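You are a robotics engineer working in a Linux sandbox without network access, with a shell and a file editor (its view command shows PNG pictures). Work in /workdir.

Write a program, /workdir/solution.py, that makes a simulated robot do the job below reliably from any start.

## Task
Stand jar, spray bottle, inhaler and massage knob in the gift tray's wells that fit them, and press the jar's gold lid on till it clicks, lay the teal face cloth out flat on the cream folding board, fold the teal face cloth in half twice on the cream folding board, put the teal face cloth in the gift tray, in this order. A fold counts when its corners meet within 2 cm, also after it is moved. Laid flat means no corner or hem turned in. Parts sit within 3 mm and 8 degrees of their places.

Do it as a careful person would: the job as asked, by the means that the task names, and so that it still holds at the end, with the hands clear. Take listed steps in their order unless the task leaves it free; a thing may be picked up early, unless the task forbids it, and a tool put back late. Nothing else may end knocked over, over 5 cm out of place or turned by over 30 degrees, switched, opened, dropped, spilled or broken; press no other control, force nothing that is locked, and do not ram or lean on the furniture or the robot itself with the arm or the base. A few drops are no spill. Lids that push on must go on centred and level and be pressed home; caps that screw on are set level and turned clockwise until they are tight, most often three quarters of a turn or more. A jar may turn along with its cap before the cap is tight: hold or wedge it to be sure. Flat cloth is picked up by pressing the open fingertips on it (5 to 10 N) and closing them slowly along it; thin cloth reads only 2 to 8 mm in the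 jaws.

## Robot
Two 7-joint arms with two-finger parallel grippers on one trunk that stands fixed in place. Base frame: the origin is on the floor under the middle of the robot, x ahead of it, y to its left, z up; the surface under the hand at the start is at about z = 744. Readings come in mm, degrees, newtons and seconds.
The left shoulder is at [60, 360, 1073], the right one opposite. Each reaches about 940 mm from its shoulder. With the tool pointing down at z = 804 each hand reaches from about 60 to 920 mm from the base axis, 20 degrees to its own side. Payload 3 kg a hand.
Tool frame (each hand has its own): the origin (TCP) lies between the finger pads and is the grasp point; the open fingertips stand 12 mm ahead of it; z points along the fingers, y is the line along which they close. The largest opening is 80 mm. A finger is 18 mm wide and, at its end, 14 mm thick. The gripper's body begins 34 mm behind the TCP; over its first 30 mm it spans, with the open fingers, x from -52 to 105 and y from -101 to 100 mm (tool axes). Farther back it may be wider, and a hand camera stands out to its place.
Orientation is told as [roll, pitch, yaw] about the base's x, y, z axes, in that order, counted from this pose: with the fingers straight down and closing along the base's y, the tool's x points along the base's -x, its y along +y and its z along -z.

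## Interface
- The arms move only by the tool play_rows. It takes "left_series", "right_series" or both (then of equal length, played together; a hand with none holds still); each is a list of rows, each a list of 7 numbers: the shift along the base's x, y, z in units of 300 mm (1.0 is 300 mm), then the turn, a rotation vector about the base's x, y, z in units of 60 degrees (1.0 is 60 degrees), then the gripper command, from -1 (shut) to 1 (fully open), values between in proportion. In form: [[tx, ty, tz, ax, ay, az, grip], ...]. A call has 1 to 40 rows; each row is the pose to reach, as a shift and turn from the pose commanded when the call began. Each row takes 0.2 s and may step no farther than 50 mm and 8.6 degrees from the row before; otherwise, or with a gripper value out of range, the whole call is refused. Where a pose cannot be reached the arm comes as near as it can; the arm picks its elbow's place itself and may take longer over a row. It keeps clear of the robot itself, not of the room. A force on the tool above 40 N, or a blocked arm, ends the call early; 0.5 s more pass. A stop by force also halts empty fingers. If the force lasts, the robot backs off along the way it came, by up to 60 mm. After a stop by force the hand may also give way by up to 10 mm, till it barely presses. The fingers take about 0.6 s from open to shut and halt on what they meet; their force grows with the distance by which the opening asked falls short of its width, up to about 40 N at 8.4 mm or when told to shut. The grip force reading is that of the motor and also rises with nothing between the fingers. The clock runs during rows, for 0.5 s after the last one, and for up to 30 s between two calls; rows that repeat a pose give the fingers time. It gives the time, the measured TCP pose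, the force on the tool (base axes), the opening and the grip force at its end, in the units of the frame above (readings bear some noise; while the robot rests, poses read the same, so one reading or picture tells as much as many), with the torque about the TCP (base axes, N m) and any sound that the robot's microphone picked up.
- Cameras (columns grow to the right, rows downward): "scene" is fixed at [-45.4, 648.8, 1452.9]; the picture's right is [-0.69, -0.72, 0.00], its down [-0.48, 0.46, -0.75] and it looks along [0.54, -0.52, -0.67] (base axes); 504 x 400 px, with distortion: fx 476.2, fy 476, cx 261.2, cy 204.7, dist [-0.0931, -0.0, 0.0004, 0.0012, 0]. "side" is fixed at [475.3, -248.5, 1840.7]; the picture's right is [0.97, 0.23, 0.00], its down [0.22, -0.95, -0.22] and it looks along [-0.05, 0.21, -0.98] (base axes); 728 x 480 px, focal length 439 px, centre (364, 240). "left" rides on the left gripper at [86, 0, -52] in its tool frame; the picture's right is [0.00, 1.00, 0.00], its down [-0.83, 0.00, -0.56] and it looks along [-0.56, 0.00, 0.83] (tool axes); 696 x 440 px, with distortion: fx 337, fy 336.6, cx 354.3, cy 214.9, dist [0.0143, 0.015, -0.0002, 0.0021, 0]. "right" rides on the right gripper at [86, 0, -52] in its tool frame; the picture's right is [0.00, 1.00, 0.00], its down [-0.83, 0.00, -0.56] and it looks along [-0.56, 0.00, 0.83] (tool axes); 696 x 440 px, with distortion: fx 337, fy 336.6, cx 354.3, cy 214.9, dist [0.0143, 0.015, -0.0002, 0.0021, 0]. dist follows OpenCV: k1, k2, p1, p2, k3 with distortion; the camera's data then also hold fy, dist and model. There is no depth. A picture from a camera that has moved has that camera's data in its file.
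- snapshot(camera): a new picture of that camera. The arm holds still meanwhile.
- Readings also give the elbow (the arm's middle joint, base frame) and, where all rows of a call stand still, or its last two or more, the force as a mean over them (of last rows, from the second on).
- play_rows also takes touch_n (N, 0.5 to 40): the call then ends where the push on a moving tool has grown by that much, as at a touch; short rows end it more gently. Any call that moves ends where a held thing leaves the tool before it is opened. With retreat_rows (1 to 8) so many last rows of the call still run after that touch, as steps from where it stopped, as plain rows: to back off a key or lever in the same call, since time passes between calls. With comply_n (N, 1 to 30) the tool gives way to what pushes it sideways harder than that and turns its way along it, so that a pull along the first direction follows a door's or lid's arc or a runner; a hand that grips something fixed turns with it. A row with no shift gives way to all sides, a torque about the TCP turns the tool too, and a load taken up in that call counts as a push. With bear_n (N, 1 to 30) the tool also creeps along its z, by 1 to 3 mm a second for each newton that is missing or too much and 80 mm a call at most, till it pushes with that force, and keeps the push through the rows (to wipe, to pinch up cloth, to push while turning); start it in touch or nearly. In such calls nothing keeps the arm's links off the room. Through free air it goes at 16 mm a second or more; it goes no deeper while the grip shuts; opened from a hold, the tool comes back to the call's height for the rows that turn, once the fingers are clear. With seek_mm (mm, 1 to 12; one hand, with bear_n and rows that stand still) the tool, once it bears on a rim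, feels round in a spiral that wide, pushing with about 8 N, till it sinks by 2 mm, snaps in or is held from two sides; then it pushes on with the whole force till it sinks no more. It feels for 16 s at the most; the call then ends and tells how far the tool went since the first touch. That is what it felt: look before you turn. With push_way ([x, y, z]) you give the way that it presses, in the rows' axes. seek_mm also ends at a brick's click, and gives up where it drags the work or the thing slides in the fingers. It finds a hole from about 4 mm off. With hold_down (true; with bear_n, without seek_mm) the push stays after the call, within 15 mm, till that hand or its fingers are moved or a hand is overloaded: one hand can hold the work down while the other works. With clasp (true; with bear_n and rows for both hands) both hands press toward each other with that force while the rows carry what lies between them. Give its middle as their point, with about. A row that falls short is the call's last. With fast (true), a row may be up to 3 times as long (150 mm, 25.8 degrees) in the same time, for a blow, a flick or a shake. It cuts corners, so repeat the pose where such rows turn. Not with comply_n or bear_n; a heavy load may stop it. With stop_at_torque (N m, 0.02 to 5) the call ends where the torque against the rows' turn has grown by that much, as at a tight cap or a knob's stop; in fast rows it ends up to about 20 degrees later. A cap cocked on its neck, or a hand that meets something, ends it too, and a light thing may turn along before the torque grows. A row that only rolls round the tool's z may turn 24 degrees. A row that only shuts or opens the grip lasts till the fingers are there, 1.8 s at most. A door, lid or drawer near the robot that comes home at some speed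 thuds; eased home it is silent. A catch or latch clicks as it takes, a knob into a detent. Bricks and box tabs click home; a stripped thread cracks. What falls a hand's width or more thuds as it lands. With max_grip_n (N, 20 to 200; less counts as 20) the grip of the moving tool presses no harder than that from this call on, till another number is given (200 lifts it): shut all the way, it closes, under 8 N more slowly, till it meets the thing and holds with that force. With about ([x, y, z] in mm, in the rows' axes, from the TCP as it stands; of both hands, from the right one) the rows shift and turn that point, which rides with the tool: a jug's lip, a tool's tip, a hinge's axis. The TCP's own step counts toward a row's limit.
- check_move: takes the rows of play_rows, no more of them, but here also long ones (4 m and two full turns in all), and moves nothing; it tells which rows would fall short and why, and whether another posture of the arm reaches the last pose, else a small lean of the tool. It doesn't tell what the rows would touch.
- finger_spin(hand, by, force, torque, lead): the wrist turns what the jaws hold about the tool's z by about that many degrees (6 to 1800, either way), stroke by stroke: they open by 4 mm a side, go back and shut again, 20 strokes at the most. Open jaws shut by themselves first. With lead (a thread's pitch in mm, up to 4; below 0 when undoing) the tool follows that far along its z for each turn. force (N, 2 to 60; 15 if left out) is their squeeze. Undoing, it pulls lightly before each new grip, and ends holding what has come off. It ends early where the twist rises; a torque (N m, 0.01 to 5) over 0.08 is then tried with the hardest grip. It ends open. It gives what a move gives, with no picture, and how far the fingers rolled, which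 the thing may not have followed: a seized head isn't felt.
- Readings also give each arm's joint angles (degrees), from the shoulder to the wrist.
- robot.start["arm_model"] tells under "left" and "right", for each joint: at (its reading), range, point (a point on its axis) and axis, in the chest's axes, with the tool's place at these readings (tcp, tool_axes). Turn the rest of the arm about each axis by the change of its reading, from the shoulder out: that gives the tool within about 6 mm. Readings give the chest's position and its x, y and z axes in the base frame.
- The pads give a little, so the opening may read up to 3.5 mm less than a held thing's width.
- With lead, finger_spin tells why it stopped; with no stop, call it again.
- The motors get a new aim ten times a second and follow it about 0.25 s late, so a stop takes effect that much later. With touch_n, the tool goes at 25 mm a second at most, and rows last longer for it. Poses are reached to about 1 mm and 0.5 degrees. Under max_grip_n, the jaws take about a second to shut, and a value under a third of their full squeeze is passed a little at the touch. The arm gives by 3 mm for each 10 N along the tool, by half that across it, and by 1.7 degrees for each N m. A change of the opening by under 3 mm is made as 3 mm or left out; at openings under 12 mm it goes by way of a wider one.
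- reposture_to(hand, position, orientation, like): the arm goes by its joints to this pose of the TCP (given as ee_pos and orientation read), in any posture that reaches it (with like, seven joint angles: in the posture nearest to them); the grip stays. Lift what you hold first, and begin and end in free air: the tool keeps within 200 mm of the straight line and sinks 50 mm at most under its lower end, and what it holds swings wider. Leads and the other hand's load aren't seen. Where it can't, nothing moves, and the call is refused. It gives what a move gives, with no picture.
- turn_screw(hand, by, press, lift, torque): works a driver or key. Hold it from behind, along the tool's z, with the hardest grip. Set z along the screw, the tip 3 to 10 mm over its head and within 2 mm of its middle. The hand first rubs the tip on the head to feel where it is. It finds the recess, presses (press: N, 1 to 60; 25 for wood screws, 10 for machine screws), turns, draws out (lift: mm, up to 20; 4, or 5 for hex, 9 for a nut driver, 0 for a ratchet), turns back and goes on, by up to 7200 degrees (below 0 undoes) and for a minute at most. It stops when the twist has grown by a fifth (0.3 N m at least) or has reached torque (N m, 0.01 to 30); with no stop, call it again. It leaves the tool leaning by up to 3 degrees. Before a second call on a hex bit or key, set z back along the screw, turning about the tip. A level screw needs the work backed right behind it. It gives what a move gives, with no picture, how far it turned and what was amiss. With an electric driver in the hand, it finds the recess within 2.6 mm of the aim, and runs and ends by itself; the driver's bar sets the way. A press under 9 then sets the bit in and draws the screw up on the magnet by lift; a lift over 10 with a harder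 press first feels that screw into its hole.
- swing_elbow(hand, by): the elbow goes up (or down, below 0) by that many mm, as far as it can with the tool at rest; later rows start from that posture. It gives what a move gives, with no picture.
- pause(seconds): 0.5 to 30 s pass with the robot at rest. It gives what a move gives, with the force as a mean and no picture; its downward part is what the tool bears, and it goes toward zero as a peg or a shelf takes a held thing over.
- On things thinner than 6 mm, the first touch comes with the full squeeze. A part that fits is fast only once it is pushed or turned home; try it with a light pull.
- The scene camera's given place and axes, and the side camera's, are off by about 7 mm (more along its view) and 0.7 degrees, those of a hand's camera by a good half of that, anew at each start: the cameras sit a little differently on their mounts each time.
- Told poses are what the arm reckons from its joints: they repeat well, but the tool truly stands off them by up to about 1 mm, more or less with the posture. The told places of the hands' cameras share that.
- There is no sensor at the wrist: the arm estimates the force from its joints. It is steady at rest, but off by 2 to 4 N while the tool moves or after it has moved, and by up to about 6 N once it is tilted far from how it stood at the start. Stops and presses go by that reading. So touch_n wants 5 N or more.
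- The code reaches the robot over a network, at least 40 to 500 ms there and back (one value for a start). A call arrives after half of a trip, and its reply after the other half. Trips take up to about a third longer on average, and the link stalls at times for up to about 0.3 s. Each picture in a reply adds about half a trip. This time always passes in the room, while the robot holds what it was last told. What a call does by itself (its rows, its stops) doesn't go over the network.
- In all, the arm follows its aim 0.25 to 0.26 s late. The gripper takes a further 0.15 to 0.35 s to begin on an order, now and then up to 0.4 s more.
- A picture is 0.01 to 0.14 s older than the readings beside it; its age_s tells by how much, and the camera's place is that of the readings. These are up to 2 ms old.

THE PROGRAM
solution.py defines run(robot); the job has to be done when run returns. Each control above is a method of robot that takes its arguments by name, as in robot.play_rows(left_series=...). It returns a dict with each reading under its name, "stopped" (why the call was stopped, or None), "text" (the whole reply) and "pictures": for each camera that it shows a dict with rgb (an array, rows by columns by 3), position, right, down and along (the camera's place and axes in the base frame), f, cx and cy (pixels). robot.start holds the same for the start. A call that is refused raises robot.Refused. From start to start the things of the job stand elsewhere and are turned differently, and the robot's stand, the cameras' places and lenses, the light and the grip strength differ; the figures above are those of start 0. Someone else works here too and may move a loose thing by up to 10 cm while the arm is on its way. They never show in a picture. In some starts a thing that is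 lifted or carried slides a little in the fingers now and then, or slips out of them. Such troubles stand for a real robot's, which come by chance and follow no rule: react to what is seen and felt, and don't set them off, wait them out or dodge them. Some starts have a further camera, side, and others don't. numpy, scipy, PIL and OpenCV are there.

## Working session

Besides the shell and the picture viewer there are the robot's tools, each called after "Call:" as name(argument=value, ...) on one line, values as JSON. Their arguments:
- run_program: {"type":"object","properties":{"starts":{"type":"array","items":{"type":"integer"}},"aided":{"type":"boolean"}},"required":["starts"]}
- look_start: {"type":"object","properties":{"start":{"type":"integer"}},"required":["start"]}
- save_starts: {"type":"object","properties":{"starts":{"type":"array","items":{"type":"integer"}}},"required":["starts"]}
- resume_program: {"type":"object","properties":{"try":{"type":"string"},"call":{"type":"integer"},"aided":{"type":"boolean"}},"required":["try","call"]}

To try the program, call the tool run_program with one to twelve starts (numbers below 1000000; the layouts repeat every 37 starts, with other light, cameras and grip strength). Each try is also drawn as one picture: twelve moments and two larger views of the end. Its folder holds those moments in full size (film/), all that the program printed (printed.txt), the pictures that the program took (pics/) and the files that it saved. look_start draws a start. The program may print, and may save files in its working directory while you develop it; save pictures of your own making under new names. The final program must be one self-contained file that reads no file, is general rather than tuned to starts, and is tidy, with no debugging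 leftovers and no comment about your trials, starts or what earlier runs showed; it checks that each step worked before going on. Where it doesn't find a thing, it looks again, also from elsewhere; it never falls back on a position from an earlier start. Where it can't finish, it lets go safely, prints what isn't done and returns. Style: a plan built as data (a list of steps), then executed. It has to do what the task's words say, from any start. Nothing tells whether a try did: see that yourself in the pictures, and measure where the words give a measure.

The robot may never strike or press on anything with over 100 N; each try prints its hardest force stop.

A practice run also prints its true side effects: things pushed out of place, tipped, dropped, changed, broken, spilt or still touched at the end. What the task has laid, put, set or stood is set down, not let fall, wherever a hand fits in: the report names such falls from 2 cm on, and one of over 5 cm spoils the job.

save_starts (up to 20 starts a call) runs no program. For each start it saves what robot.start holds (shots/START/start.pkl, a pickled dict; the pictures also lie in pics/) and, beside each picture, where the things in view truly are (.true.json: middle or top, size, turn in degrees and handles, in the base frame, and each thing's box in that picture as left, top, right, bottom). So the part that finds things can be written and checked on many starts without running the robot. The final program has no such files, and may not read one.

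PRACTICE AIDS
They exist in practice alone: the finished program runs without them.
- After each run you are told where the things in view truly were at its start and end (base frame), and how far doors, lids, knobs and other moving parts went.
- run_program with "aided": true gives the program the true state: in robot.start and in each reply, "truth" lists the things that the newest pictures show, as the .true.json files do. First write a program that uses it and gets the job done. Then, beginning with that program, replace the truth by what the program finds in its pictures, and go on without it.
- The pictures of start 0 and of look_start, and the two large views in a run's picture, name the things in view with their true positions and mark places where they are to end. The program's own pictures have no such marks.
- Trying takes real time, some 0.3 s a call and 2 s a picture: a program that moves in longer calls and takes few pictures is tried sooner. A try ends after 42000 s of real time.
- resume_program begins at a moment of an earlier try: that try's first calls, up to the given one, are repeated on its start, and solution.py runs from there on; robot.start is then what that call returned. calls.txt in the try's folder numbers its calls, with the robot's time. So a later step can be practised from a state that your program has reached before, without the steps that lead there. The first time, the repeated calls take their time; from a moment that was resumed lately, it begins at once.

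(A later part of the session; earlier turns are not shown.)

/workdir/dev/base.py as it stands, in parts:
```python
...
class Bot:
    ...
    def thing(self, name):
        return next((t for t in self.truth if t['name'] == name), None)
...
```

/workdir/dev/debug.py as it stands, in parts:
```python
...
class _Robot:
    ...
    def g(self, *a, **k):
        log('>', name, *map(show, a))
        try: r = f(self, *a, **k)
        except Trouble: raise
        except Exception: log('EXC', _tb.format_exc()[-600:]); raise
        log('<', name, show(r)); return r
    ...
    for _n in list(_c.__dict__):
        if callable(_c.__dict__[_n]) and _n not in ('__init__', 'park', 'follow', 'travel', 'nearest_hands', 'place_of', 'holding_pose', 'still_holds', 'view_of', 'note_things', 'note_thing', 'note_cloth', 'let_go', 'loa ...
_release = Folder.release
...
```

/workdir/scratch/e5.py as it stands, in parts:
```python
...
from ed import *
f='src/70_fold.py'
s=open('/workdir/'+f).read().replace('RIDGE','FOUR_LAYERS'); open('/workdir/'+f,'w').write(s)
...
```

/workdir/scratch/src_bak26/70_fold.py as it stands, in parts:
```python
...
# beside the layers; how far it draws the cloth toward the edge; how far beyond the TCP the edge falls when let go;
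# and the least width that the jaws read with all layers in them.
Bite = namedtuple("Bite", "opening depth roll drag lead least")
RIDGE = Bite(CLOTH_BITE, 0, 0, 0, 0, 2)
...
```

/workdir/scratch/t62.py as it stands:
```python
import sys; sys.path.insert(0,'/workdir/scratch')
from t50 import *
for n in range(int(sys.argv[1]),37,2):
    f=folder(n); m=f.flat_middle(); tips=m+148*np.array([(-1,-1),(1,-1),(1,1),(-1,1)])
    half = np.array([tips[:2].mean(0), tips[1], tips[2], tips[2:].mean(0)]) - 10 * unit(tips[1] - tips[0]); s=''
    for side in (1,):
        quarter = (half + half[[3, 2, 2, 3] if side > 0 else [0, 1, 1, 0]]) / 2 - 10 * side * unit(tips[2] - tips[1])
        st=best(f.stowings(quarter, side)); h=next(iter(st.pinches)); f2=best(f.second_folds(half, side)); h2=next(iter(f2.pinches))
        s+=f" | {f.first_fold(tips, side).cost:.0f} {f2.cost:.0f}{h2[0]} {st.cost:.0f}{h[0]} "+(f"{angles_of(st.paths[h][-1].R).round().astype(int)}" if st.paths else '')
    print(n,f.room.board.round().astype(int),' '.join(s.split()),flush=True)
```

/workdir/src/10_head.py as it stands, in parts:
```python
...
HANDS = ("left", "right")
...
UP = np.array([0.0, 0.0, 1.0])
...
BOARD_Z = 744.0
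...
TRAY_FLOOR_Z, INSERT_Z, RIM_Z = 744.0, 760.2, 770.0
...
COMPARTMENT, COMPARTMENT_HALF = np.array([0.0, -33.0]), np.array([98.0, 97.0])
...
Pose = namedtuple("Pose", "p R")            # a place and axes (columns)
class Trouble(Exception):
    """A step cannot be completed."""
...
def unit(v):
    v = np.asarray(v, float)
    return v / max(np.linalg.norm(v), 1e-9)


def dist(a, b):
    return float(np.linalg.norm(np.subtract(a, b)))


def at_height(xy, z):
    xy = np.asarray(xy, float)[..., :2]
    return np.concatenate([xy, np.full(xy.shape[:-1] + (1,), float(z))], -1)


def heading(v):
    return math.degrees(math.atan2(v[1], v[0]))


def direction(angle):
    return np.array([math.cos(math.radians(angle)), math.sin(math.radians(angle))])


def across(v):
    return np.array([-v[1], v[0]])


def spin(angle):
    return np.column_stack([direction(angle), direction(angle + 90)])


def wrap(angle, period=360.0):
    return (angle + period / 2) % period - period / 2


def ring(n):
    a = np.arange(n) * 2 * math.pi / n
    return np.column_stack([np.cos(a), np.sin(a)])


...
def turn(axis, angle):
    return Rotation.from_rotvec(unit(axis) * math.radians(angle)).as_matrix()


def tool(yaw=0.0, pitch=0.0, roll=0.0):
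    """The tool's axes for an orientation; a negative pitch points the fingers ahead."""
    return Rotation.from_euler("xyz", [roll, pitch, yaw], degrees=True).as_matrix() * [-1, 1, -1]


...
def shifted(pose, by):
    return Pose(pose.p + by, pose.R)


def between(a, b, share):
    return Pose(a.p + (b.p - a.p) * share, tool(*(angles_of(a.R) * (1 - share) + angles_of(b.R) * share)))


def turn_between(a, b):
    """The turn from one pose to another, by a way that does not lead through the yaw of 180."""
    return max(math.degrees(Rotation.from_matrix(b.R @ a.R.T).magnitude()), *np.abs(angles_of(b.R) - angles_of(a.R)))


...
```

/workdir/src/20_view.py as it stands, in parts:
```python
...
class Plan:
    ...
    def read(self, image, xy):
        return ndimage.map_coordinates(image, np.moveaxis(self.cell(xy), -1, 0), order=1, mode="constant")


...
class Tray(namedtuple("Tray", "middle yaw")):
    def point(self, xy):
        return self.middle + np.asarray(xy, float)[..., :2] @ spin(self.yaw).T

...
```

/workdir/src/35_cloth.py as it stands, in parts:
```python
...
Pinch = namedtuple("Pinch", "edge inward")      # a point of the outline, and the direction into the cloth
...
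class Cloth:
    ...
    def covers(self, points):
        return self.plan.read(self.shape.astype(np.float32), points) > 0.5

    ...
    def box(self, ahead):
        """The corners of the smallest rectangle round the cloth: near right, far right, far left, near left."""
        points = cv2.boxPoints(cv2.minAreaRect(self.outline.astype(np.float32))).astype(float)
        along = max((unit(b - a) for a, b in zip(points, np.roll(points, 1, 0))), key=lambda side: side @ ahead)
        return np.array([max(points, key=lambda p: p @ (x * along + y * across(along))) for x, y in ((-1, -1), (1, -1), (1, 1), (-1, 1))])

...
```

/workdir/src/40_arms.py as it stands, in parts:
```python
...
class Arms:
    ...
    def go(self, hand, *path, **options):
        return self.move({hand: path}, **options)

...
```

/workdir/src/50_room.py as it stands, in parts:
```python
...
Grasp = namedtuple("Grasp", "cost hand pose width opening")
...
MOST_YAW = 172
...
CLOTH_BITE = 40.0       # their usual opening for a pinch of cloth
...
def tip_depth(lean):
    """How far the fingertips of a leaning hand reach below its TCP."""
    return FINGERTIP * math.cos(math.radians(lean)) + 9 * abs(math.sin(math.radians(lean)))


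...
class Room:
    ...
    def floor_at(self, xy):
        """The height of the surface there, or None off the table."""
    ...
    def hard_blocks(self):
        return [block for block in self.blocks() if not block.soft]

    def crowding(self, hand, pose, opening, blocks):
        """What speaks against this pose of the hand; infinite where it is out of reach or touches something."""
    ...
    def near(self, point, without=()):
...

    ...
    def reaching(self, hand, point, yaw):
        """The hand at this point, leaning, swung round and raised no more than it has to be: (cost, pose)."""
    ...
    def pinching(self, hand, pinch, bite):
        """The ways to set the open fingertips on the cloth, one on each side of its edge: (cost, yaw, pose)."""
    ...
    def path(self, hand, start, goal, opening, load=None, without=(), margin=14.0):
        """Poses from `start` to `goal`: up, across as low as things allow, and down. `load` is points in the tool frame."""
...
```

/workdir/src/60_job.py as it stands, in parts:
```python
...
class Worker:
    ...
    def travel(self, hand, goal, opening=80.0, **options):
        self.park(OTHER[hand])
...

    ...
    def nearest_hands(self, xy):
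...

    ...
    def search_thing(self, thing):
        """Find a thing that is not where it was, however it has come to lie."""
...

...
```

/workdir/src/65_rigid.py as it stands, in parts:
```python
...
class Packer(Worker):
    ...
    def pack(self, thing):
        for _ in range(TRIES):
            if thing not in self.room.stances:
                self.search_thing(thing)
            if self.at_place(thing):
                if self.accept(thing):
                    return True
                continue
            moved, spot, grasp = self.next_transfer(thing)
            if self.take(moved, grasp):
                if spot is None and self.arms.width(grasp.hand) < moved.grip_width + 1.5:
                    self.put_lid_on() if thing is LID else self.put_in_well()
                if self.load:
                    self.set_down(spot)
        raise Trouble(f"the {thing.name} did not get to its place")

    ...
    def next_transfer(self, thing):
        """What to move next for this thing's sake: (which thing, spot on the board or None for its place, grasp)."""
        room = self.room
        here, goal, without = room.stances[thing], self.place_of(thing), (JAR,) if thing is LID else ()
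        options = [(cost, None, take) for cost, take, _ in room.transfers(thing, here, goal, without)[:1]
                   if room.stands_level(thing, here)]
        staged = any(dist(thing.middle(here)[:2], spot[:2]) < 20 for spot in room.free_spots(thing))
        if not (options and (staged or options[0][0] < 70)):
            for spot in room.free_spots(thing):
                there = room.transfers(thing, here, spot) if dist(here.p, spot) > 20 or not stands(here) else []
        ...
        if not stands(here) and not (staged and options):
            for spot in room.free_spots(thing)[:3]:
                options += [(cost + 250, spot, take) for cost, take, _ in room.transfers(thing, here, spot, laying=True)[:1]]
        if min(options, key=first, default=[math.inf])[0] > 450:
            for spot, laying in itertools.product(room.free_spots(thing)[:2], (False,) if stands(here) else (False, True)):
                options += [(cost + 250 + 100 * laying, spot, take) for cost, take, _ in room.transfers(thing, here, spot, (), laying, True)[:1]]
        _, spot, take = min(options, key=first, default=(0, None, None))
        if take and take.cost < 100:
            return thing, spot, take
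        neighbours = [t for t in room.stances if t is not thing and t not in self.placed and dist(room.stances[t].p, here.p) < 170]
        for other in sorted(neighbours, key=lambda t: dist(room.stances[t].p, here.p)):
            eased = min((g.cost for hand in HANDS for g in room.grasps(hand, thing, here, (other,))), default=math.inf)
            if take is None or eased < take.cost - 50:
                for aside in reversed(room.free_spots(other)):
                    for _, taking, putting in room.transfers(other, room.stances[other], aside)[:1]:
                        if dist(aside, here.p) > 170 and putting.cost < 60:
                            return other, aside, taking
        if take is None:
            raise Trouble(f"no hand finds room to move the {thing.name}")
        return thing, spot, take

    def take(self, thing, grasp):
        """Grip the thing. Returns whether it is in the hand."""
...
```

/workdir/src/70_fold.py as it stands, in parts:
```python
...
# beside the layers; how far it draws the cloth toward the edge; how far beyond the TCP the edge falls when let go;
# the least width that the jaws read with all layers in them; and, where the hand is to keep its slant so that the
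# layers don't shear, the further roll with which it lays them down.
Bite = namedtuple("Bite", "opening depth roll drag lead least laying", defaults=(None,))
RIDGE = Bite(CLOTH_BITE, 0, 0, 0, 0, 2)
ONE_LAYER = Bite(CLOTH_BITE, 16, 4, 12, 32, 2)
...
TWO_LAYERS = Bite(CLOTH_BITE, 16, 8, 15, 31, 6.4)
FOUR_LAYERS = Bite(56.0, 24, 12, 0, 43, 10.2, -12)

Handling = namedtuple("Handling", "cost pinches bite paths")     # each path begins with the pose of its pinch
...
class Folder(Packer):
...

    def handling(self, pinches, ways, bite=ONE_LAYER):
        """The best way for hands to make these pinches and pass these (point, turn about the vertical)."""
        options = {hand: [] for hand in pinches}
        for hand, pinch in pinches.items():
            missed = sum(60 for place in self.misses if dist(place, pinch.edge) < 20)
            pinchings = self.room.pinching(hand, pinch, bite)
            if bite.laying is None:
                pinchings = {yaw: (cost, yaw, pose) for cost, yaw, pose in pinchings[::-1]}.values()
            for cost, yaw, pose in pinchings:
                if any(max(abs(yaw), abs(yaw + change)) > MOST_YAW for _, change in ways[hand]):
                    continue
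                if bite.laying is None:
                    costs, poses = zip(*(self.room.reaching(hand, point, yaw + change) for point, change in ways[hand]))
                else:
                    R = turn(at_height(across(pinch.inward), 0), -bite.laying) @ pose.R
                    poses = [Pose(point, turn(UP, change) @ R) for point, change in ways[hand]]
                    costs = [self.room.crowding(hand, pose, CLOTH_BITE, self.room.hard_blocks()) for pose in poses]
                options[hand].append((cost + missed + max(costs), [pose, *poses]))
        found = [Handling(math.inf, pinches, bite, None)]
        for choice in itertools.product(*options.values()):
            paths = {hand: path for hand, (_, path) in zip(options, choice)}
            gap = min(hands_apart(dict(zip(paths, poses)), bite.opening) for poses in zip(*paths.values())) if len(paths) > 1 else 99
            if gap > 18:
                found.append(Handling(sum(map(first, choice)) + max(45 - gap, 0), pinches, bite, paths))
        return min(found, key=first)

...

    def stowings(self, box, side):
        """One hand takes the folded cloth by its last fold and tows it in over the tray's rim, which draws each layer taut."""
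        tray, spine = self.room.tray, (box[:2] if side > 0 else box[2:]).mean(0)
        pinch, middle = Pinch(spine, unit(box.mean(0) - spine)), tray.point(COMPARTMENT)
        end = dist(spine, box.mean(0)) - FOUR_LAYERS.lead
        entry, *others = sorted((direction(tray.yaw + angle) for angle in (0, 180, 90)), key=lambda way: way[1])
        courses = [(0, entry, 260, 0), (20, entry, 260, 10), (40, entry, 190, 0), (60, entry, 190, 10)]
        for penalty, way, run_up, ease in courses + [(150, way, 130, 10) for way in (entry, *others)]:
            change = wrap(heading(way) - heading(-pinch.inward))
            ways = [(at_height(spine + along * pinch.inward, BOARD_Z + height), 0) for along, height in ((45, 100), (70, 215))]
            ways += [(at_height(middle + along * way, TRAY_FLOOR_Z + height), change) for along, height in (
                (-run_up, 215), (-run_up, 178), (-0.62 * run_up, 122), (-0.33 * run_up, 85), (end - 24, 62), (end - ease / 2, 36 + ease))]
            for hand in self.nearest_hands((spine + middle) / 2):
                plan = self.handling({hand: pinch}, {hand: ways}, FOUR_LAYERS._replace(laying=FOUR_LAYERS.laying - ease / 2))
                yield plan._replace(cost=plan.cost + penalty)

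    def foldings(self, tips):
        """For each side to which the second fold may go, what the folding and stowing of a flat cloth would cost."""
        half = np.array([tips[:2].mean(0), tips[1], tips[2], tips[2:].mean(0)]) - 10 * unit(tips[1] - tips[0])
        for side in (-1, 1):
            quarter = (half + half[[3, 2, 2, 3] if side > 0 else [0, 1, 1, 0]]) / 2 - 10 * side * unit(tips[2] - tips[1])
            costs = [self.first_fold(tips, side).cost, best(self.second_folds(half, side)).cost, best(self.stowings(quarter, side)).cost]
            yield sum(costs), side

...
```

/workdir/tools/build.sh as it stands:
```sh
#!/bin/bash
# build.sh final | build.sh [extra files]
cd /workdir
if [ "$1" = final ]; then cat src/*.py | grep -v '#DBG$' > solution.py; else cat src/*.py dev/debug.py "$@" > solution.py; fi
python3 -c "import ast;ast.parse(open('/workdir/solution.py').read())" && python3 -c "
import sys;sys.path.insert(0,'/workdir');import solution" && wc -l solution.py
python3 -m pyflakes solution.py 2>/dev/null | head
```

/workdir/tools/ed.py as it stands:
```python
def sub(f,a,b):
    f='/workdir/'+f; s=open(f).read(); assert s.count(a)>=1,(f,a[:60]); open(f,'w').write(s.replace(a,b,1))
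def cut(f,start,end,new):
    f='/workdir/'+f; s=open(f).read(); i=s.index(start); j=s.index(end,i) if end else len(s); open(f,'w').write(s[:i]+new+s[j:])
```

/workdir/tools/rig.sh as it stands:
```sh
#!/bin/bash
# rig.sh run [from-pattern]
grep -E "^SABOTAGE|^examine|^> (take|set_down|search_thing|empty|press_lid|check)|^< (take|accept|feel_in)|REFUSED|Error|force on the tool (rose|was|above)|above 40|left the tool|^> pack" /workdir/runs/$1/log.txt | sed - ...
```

```bash
cd /workdir; python3 - <<'E'
import sys; sys.path.insert(0,'tools')
from ed import *
f='src/70_fold.py'
cut(f,"    def stowings(self, box, side):","    def foldings(self, tips):",'''    def towing(self, hand, pinch, ways):
        """The best way to pass these (point, turn about the vertical, roll) at the slant of the pinch, lest the layers shear."""
        found, blocks = [Handling(math.inf, {hand: pinch}, FOUR_LAYERS, None)], self.room.hard_blocks()
        for cost, yaw, pose in self.room.pinching(hand, pinch, FOUR_LAYERS):
            if all(abs(yaw + change) <= MOST_YAW for _, change, _ in ways):
                poses = [Pose(point, turn(UP, change) @ turn(at_height(across(pinch.inward), 0), roll) @ pose.R) for point, change, roll in ways]
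                cost += self.misgiving(pinch) + max(self.room.crowding(hand, pose, CLOTH_BITE, blocks) for pose in poses)
                found.append(found[0]._replace(cost=cost, paths={hand: [pose, *poses]}))
        return min(found, key=first)

    def stowings(self, box, side):
        """One hand takes the folded cloth by its last fold and tows it in over the tray's rim, which draws each layer taut."""
        tray, spine = self.room.tray, (box[:2] if side > 0 else box[2:]).mean(0)
        middle, inward = tray.point(COMPARTMENT), unit(box.mean(0) - spine)
        end = dist(spine, box.mean(0)) - FOUR_LAYERS.lead
        entry, *others = sorted((direction(tray.yaw + angle) for angle in (0, 180, 90)), key=lambda way: way[1])
        courses = [(0, entry, 260), (25, entry, 190), *((150, way, 130) for way in (entry, *others))]
        for (penalty, way, run_up), ease, off_middle in itertools.product(courses, (0, 10), (0, 18, -18)):
            change, shift = wrap(heading(way) - heading(-inward)), off_middle * unit(box[1] - box[0])
            ways = [(at_height(spine + shift + along * inward, BOARD_Z + height), 0, 0) for along, height in ((45, 100), (70, 215))]
            ways += [(at_height(middle + spin(change) @ shift + along * way, TRAY_FLOOR_Z + height), change, roll) for along, height, roll in (
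                (-run_up, 215, 0), (-run_up, 178, 0), (-0.62 * run_up, 122, 0), (-0.33 * run_up, 85, 4),
                (end - 24, 62 + ease / 2, 12), (end - ease / 2, 36 + ease, 12 + ease / 2))]
            for hand in self.nearest_hands((spine + middle) / 2):
                plan = self.towing(hand, Pinch(spine + shift, inward), ways)
                yield plan._replace(cost=plan.cost + penalty + 2 * ease + abs(off_middle))

''')
sub(f,"FOUR_LAYERS = Bite(56.0, 24, 12, 0, 43, 10.2, -12)","FOUR_LAYERS = Bite(56.0, 24, 12, 0, 43, 10.2)")
sub(f,'''# the least width that the jaws read with all layers in them; and, where the hand is to keep its slant so that the
# layers don't shear, the further roll with which it lays them down.
Bite = namedtuple("Bite", "opening depth roll drag lead least laying", defaults=(None,))''','''# and the least width that the jaws read with all layers in them.
Bite = namedtuple("Bite", "opening depth roll drag lead least")''')
cut(f,"    def handling(self, pinches, ways, bite=ONE_LAYER):","        found = [Handling(math.inf, pinches, bite, None)]",'''    def misgiving(self, pinch):
        return sum(60 for place in self.misses if dist(place, pinch.edge) < 20)

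    def handling(self, pinches, ways, bite=ONE_LAYER):
        """The best way for hands to make these pinches and pass these (point, turn about the vertical)."""
        options = {hand: [] for hand in pinches}
        for hand, pinch in pinches.items():
            for yaw, (cost, pose) in {yaw: (cost, pose) for cost, yaw, pose in self.room.pinching(hand, pinch, bite)[::-1]}.items():
                if all(max(abs(yaw), abs(yaw + change)) <= MOST_YAW for _, change in ways[hand]):
                    costs, poses = zip(*(self.room.reaching(hand, point, yaw + change) for point, change in ways[hand]))
                    options[hand].append((cost + self.misgiving(pinch) + max(costs), [pose, *poses]))
''')
sub(f,"if all(abs(yaw + change) <= MOST_YAW for _, change, _ in ways):","if all(abs(yaw + change) <= MOST_YAW for _, change, _ in ways):")
s=open('dev/debug.py').read().replace("'stowings', ","'stowings', 'towing', 'misgiving', ");open('dev/debug.py','w').write(s)
E
tools/build.sh >/dev/null; sed -i 's/    print(n,f.room.board.round/    print(n,f.room.board.round/' scratch/t62.py
time (python3 scratch/t62.py 0 > scratch/a.txt & python3 scratch/t62.py 1 > scratch/b.txt; wait); cat scratch/a.txt scratch/b.txt | sort -k2,3 | paste - - | tr -s ' '
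```

```text
0 [522 25] | 1 1l 1r [9 0 0]	2 [522 25] | 1 1l 1r [5 0 0]
25 [522 25] | 1 1l 1r [-1 0 0]	36 [522 25] | 1 1l 1r [-10 0 0]
19 [522 125] | 8 55l 1r [3 0 0]	23 [522 125] | 8 1l 1r [4 0 0]
13 [522 175] | 17 1l 1r [-5 0 0]	21 [522 225] | 22 1l 1l [-8 0 0]
16 [522 325] | 12 1l 1l [-3 0 0]	29 [572 75] | 1 1l 1r [-6 0 0]
35 [572 75] | 1 1l 1r [-1 0 0]	9 [572 75] | 1 1l 1r [2 0 0]
15 [572 125] | 1 1l 44r [-10 0 0]	18 [572 175] | 1 31l 1l [3 0 0]
14 [572 325] | 90 91l 1l [4 0 0]	27 [572 325] | 70 31l 1l [7 0 0]
10 [622 25] | 1 25l 1r [1 0 0]	20 [622 25] | 1 25l 1r [-3 0 0]
28 [622 25] | 1 74r 1r [5 0 0]	30 [622 25] | 1 25l 1r [-6 0 0]
31 [622 25] | 1 25l 1r [2 0 0]	32 [622 25] | 1 25l 1r [-3 0 0]
34 [622 25] | 1 25l 1r [10 0 0]	6 [622 25] | 1 44r 1r [-1 0 0]
7 [622 125] | 1 1l 45r [-13 -12 0]	8 [622 125] | 1 1l 26r [ -9 -12 0]
4 [622 175] | 1 31l 1l [1 0 0]	24 [622 225] | 38 76l 1l [1 0 0]
33 [622 225] | 9 1l 1l [-1 0 0]	17 [622 275] | 38 1l 1l [-8 0 0]
22 [672 75] | 9 26l 26r [ 3 -12 0]	3 [672 75] | 12 166l 26r [ 15 -12 0]
12 [672 175] | 42 1l 304l [ 11 -32 -6]	26 [672 275] | 108 71l 1l [1 0 0]
1 [722 25] | 25 122r 44r [ -1 -12 0]	11 [722 25] | 25 122r 67r [ -9 -22 0]
5 [722 25] | 25 122r 44r [-11 -12 0]	
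real	0m9.014s
user	0m16.352s
sys	0m0.163s
```

```bash
cd /workdir; sed -n 1,16p scratch/t56.py; sed -n '/def usual_holds/,/def reaching/p' src/50_room.py; grep -n "^BOTTLE" -A2 src/30_things.py src/10_head.py | cut -c1-220
```

```text
import sys; sys.path.insert(0,'/workdir/tools')
from off import *
def packer(room,placed):
    w=Packer.__new__(Packer); w.room=room; w.placed=set(placed); w.load=None
    for t in placed: room.stances[t]=upright(w.place_of(t))
    return w
def st(th,mid,tl,hd):
    R=turn(UP,hd)@turn((0,1,0),tl); return Pose(np.array(mid)-th.height/2*R[:,2],R)
def show(w,th):
    t0=time.time()
    try:
        m,spot,g=w.next_transfer(th); r=(m.name,spot,round(g.cost),g.hand,angles_of(g.pose.R).round(),g.pose.p.round(),round(g.width),round(g.opening))
    except Trouble as e: r=None
    return r,round(time.time()-t0,1)
if __name__=='__main__':
  for n,th,placed,s in ((4,INHALER,THINGS[:2],([665.3,-81.6,755.5],93,-25)),(7,LID,THINGS[:4],([544.7,-178.8,781.5],85.7,-93.3)),(33,BOTTLE,THINGS[:1],([730.1,-1.3,769.3],49.7,-93))):
    def usual_holds(self, thing, stance):
        """Poses of the hand round a thing's upper end: (cost, pose, width, opening)."""
        axis, widths = stance.R[:, 2], (thing.grip_width, thing.grip_width + GRIP_SLACK)
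        if tilt(stance) < 20:
            foot = stance.p - (np.clip(stance.p[0] + 27 - self.wall, 0, 6), 0, 0)
            for lean, yaw in itertools.product(LEANS, YAWS):
                yield 0.5 * lean, Pose(foot + (thing.grip_height - FINGERTIP + tip_depth(lean)) * axis, tool(yaw, -lean)), *widths
            return
        height = min(thing.grip_height, thing.height + 2)
        point = stance.p + (height if tilt(stance) < 120 else thing.height - height) * axis
        for lean, yaw in itertools.product(FALLEN_LEANS, yaws_along(heading(axis)) if tilt(stance) < 160 else YAWS):
            lowest = max(self.floor_at(point[:2] + 22 * direction(yaw + side)) or TABLE_Z for side in (-90, 90))
            yield 0.5 * abs(lean), Pose(at_height(point, max(point[2], lowest + 3 + tip_depth(lean))), tool(yaw, -lean)), *widths

    def awkward_holds(self, thing, stance):
        """Other poses of the hand, for a thing in a tight place: anywhere along it, askew, or by its ends."""
        axis = stance.R[:, 2]
        if not 20 < tilt(stance) < 160:
            ways = [(0, thing.height - 4 if axis[2] > 0 else 4, yaw, 0) for yaw in YAWS]
        else:
            ways = [(abs(skew) + 40 * abs(share - 0.5), share * thing.height, yaw, skew) for share in (0.15, 0.33, 0.5, 0.67, 0.85)
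                    for skew in (0, -22, 22) for yaw in yaws_along(heading(axis) + skew)]
        holds = [(cost, stance.p + height * axis, yaw, thing.width_at(height), abs(skew) / 2) for cost, height, yaw, skew in ways]
        if abs(axis[2]) < 0.25:
            holds += [(25, thing.middle(stance), yaw, thing.height, 0) for yaw in yaws_along(heading(axis) + 90)]
        for (cost, point, yaw, width, extra), lean, high, slack in itertools.product(holds, FALLEN_LEANS, (0, 1), (GRIP_SLACK, 7)):
            if width + extra + 6 < 80:
                pose = Pose(point + high * (tip_depth(lean) - 4) * UP, tool(yaw, -lean))
                yield 30 + cost + 0.5 * abs(lean) + 10 * high - 2 * (slack - GRIP_SLACK), pose, width, min(width + extra + slack, 80)

    def grasps(self, hand, thing, stance, without=(), awkward=False):
        """The best way to hold the thing for each slant that it may have between the fingers."""
        blocks, best = self.near(stance.p, (thing, *without)), {}
        for cost, pose, width, opening in (self.awkward_holds if awkward else self.usual_holds)(thing, stance):
            slant = round(lean_for(relative(pose, stance)) / 3)
            cost += 0.05 * abs(angles_of(pose.R)[0] - bearing(hand, stance.p))
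            cost += sum(80 for other in self.failures if other.hand == hand and dist(other.pose.p, pose.p) < 10 and turn_between(other.pose, pose) < 22)
            least = best[slant].cost if slant in best else math.inf
            if cost < least and (cost := cost + self.crowding(hand, pose, round(opening), blocks)) < least:
                best[slant] = Grasp(cost, hand, pose, width, opening)
        return list(best.values())

    def putting(self, hand, held, base, opening, without=()):
        """The best way to stand a held thing at `base`; its cost is infinite if there is none."""
        blocks = self.near(base, without)
        if by_its_ends(held) or not -80 < lean_for(held) < 50:
            return Putting(math.inf, 0)
        return min(Putting(self.crowding(hand, holding_pose(held, yaw, base), round(opening), blocks)
                           + 0.05 * abs(yaw - bearing(hand, base)), yaw) for yaw in YAWS)

    def transfers(self, thing, stance, goal, without=(), laying=False, awkward=False):
        """The ways for one hand to stand, or lay, the thing at `goal`: (cost, taking, putting), the best first."""
        found = []
        for hand in HANDS:
            for take in self.grasps(hand, thing, stance, awkward=awkward):
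                held = relative(take.pose, stance)
                rest = on_its_side(thing, held) if laying else held
                put = self.putting(hand, rest, goal, take.opening, (thing, *without))
                if put.cost < math.inf:
                    found.append((take.cost + put.cost + 0.5 * abs(lean_for(rest)), take, put))
        return sorted(found, key=first)

    def reaching(self, hand, point, yaw):
src/30_things.py:96:BOTTLE = Thing("spray bottle", [(13, 0), (15, 2.5), (15, 33), (13.5, 38), (10, 42), (10, 55.5), (7.5, 56.5),
src/30_things.py-97-                                (7.5, 76), (6, 78)], (-0.75, -0.78), (0.2, 0.2), (44, 78), 52.0, 20.0)
src/30_things.py-98-INHALER = Thing("inhaler", [(7.6, 0), (8.4, 1), (8.4, 52), (7.4, 59), (4.3, 65.5)],
```

```bash
cd /workdir; python3 - <<'E'
import sys; sys.path.insert(0,'tools')
from ed import *
f='src/65_rigid.py'
sub(f,'''            if self.take(moved, grasp):
''','''            if grasp is None:
                self.nudge(thing)
            elif self.take(moved, grasp):
''')
sub(f,'''(which thing, spot on the board or None for its place, grasp)."""''','''(which thing, spot on the board or None for its place, grasp or None)."""''')
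sub(f,'''        for other in sorted(neighbours, key=lambda t: dist(room.stances[t].p, here.p)):
            eased = min((g.cost for hand in HANDS for g in room.grasps(hand, thing, here, (other,))), default=math.inf)
            if take is None or eased < take.cost - 50:
''','''        for other in sorted(neighbours, key=lambda t: dist(room.stances[t].p, here.p)):
            eased = min((g.cost for hand in HANDS for g in room.grasps(hand, thing, here, [other] if take else neighbours)), default=math.inf)
            if eased < (take.cost - 50 if take else math.inf):
''')
sub(f,'''        if take is None:
            raise Trouble(f"no hand finds room to move the {thing.name}")
        return thing, spot, take
''','''        return thing, spot, take

    def nudge(self, thing):
        """Push a thing that no hand can take toward the open board, with shut fingers."""
        push = self.room.pushing(thing)
        if push is None:
            raise Trouble(f"no hand finds room to move the {thing.name}")
        _, hand, start, end = push
        self.room.failures.append(Grasp(0, hand, start, 0, 0))
        if not (self.travel(hand, shifted(start, 70 * UP), 0.0) or self.arms.go(hand, start, touch_n=9)):
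            self.arms.go(hand, end, touch_n=9)
        self.arms.go(hand, shifted(self.arms.pose(hand), 80 * UP))
        self.search_thing(thing)
''')
f='src/50_room.py'
sub(f,'''            cost += sum(80 for other in self.failures if other.hand == hand and dist(other.pose.p, pose.p) < 10 and turn_between(other.pose, pose) < 22)
''','''            cost += self.misgiving(hand, pose)
''')
sub(f,'''    def grasps(self, hand, thing, stance, without=(), awkward=False):
''','''    def misgiving(self, hand, pose):
        """What speaks against a pose like those that have failed."""
        return sum(80 for other in self.failures if other.hand == hand and dist(other.pose.p, pose.p) < 10 and turn_between(other.pose, pose) < 22)

    def pushing(self, thing):
        """The best way to shove a thing by one of its ends: (cost, hand, pose behind it, last pose), or None."""
        stance, found = self.stances[thing], []
        middle, hull = thing.middle(stance), thing.hull(stance)
        blocks, others = self.near(middle), self.near(middle, (thing,))
        goal = self.tray.point(COMPARTMENT) if self.tray.covers(middle) else self.board
        for way, share in itertools.product(ring(12), (-0.3, 0.3)):
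            point = (middle + share * thing.height * stance.R[:, 2])[:2]
            behind = ((point - hull[:, :2]) @ way)[np.abs((point - hull[:, :2]) @ across(way)) < 20].max(initial=0) + 22
            floors = [self.floor_at(point + along * way) for along in (-behind, 0, 35, 130)]
            if None in floors:
                continue
            for hand, lean, yaw in itertools.product(HANDS, (0, 22, 42), range(-90, 91, 30)):
                start = Pose(at_height(point - behind * way, max(floors[:3]) + tip_depth(lean) + 5), tool(yaw, -lean))
                end = shifted(start, at_height((behind + 35) * way, 0))
                cost = 150 * (1 - way @ unit(goal - point)) + 0.5 * lean + self.misgiving(hand, start) + self.crowding(hand, start, 0, blocks)
                if cost < math.inf:
                    cost += max(self.crowding(hand, between(start, end, part), 0, others) for part in (0.5, 1))
                    found.append((cost, hand, start, end))
        return min((push for push in found if push[0] < math.inf), key=first, default=None)

    def grasps(self, hand, thing, stance, without=(), awkward=False):
''')
E
tools/build.sh >/dev/null; cat scratch/t57.py; grep -n -E "^(FALLEN_LEANS|LEANS|YAWS)" src/50_room.py; sed -n '/def floor_at/,/def blocks/p' src/50_room.py; tools/rig.sh 029_start28 2500
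```

```text
import sys; sys.path.insert(0,'/workdir/scratch')
from t56 import *
rng=np.random.default_rng(int(sys.argv[1])); bad=0; N=0; t00=time.time()
while time.time()-t00<500:
    n=int(rng.integers(37)); k=int(rng.integers(5)); th=THINGS[k]
    room=room_of(n); w=packer(room,THINGS[:k]); src=room.stances.pop(th).p[:2]; goal=w.place_of(th)[:2]
    for _ in range(50):
        u=rng.uniform(0,1)**0.5; xy=src+(goal-src)*u+rng.normal(0,45,2)
        fl=room.floor_at(xy)
        if fl is None: continue
        tl=rng.choice([0,90],p=[.25,.75] if th in(BOTTLE,INHALER,KNOB) else [.7,.3])
        s=th.resting(turn(UP,rng.uniform(0,360))@turn((0,1,0),tl),xy,fl)
        b,a=gaps(th.hull(s)+[0,0,.5],room.blocks())
        if np.maximum(b,a).min()>-0.2: break
    else: continue
    room.stances[th]=s; r,t=show(w,th); N+=1
    if r is None: bad+=1; print(n,th.name,tl,'tray',room.tray.local(xy).round(),'axis',round(wrap(heading(s.R[:,2])-room.tray.yaw)),'board',(xy-room.board).round(),t)
print(N,bad)
9:LEANS = (0, 10, 18, 25, 32, 40, 46)
10:FALLEN_LEANS = (-58, -50, -35, -18, 0, 12, 22, 30, 38)
12:YAWS = range(-170, 171, 10)
    def floor_at(self, xy):
        """The height of the surface there, or None off the table."""
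        xy = np.asarray(xy)[:2]
        if (xy < self.low - 12).any() or (xy > self.high + 12).any():
            return None
        if self.tray and self.tray.covers(xy):
            return INSERT_Z if self.tray.local(xy)[1] > INSERT_FROM else TRAY_FLOOR_Z
        return BOARD_Z if (np.abs(xy - self.board) < BOARD_HALF).all() else TABLE_Z

    def stands_level(self, thing, stance):
        return stands(stance) and len({self.floor_at(stance.p[:2] + offset) for offset in thing.profile[1, 0] * ring(8)}) == 1

    def blocks(self, without=()):
pack jar;take jar G(17,left,[-30. -32.],w37/53);+;in:True;acc:True;pack bottle;take bottle G(38,left,[ 0. -40.],w20/36);+;set_down [492.3 25.5 744. ];take bottle G(0,right,[40. 0.],w20/36);+;in:True;acc:True;pack inhaler;take inhaler G(71,left,[ 0. -40.],w17/33);+;set_down [492.3 25.5 744. ];take inhaler G(0,right,[40. 0.],w17/33);+;in:True;acc:True;pack knob;take knob G(0,left,[-10. 0.],w37/53);+;set_down [492.3 25.5 744. ];take knob G(0,right,[40. 0.],w37/53);+;in:True;acc:True;pack lid;take lid G(40,left,[-10. -25.],w44/60);+;in:False;set_down None;take lid G(26,right,[40. 0.],w44/60);+;in:False;set_down None;take lid G(26,right,[40. 0.],w44/60);+;in:False;set_down None;take lid G(26,right,[40. 0.],w44/60);+;in:False;set_down None;take lid G(26,right,[40. 0.],w44/60);+;#340 left the tool;search_thing lid;examine 3.0 [517.7 -14.8 752.9] 0 0;take lid G(26,right,[40. 0.],w44/60);+;in:False;set_down None;take lid G(26,right,[40. 0.],w44/60);+;in:True;search_thing lid;examine 3.0 [ 681.2 -212.9 785.5] 0 0;acc:False;take lid G(10,right,[-60. 0.],w44/60);+;#439 left the tool;search_thing lid;examine 3.0 [ 680.8 -212.8 786.4] 0 0;take lid G(6,right,[-60. 0.],w44/60);+;in:True;acc:True;press_lid;acc:True;check_things;#583 left the tool;
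```

```bash
cd /workdir; ls; wc -l src/*; ls runs | tail -30; grep -n "depth\|lid" runs/029_start28/log.txt | head -60 | cut -c1-220
```

```text
dev
pics
runs
scratch
shots
solution.py
src
start0
tools
   143 src/10_head.py
   303 src/20_view.py
   285 src/30_things.py
   156 src/35_cloth.py
   163 src/40_arms.py
   267 src/50_room.py
   213 src/60_job.py
   316 src/65_rigid.py
   335 src/70_fold.py
    39 src/90_run.py
  2220 total
029_start21
029_start24
029_start28
029_start3
029_start35
029_start5
029_start8
029_start9
030_start0
030_start13
030_start15
030_start18
030_start19
030_start2
030_start24
030_start3
030_start35
030_start5
030_start8
030_start9
031_start24
032_start24
033_start24
034_start24
035_start24
036_start24
037_start24
038_start24
039_start18
040_start18
42:depth [ 1.2  0.3 14.7]
48:depth [ 2.5  0.2 13. ]
54:depth [-0.9 -0.1 18.4]
60:depth [ 0.9  1.9 14.5]
66:depth [-1.  -2.6 14. ]
72:depth [-1.1  1.6 15.1]
78:depth [ 1.3 -2.3 13.5]
156:depth [-0.2 -0.3  0. ]
221:depth [0.1 0.4 0. ]
281:depth [-0.4 -0.3 -0.4]
295:> pack gold lid
296:> next_transfer gold lid
297:< next_transfer (gold lid, None, G(40,left,[-10. -25.],w44/60))
298:> take gold lid G(40,left,[-10. -25.],w44/60)
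307:> put_lid_on
311:inhand gold lid 0.5
318:depth [ 0.1 -0.4 14.1]
320:inhand gold lid -2.5
324:depth [ 2.4 -0.6 16.1]
326:inhand gold lid -0.5
330:depth [-1.5 -0.3 15.9]
332:inhand gold lid -0.5
336:depth [ 1.3  1.4 16.3]
338:inhand gold lid -1.0
342:depth [-0.7 -2.6 14.9]
344:inhand gold lid -1.5
348:depth [-1.6  1.5 15.9]
350:inhand gold lid 0.0
354:depth [ 0.8 -3.1 15.1]
356:inhand gold lid -1.5
360:< put_lid_on None
365:inhand gold lid -2.0
372:> next_transfer gold lid
373:< next_transfer (gold lid, None, G(26,right,[40.  0.],w44/60))
374:> take gold lid G(26,right,[40.  0.],w44/60)
384:> put_lid_on
388:inhand gold lid 0.0
395:depth [-0.2  0.4 14.1]
397:inhand gold lid -1.0
401:depth [ 2.1  0.3 13.7]
403:inhand gold lid -2.0
407:depth [-1.7  0.2 15.7]
409:inhand gold lid 1.5
413:depth [ 1.5  2.1 15.4]
415:inhand gold lid 0.5
419:depth [-1.3 -2.1 15.3]
421:inhand gold lid 0.5
425:depth [-1.2  1.7 15.3]
427:inhand gold lid -1.0
431:depth [ 1.8 -1.3 15.2]
433:inhand gold lid -0.5
437:< put_lid_on None
442:inhand gold lid -1.0
449:> next_transfer gold lid
450:< next_transfer (gold lid, None, G(26,right,[40.  0.],w44/60))
451:> take gold lid G(26,right,[40.  0.],w44/60)
459:> put_lid_on
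463:inhand gold lid 0.5
470:depth [-0.3 -0.4 14.2]
472:inhand gold lid -1.5
```

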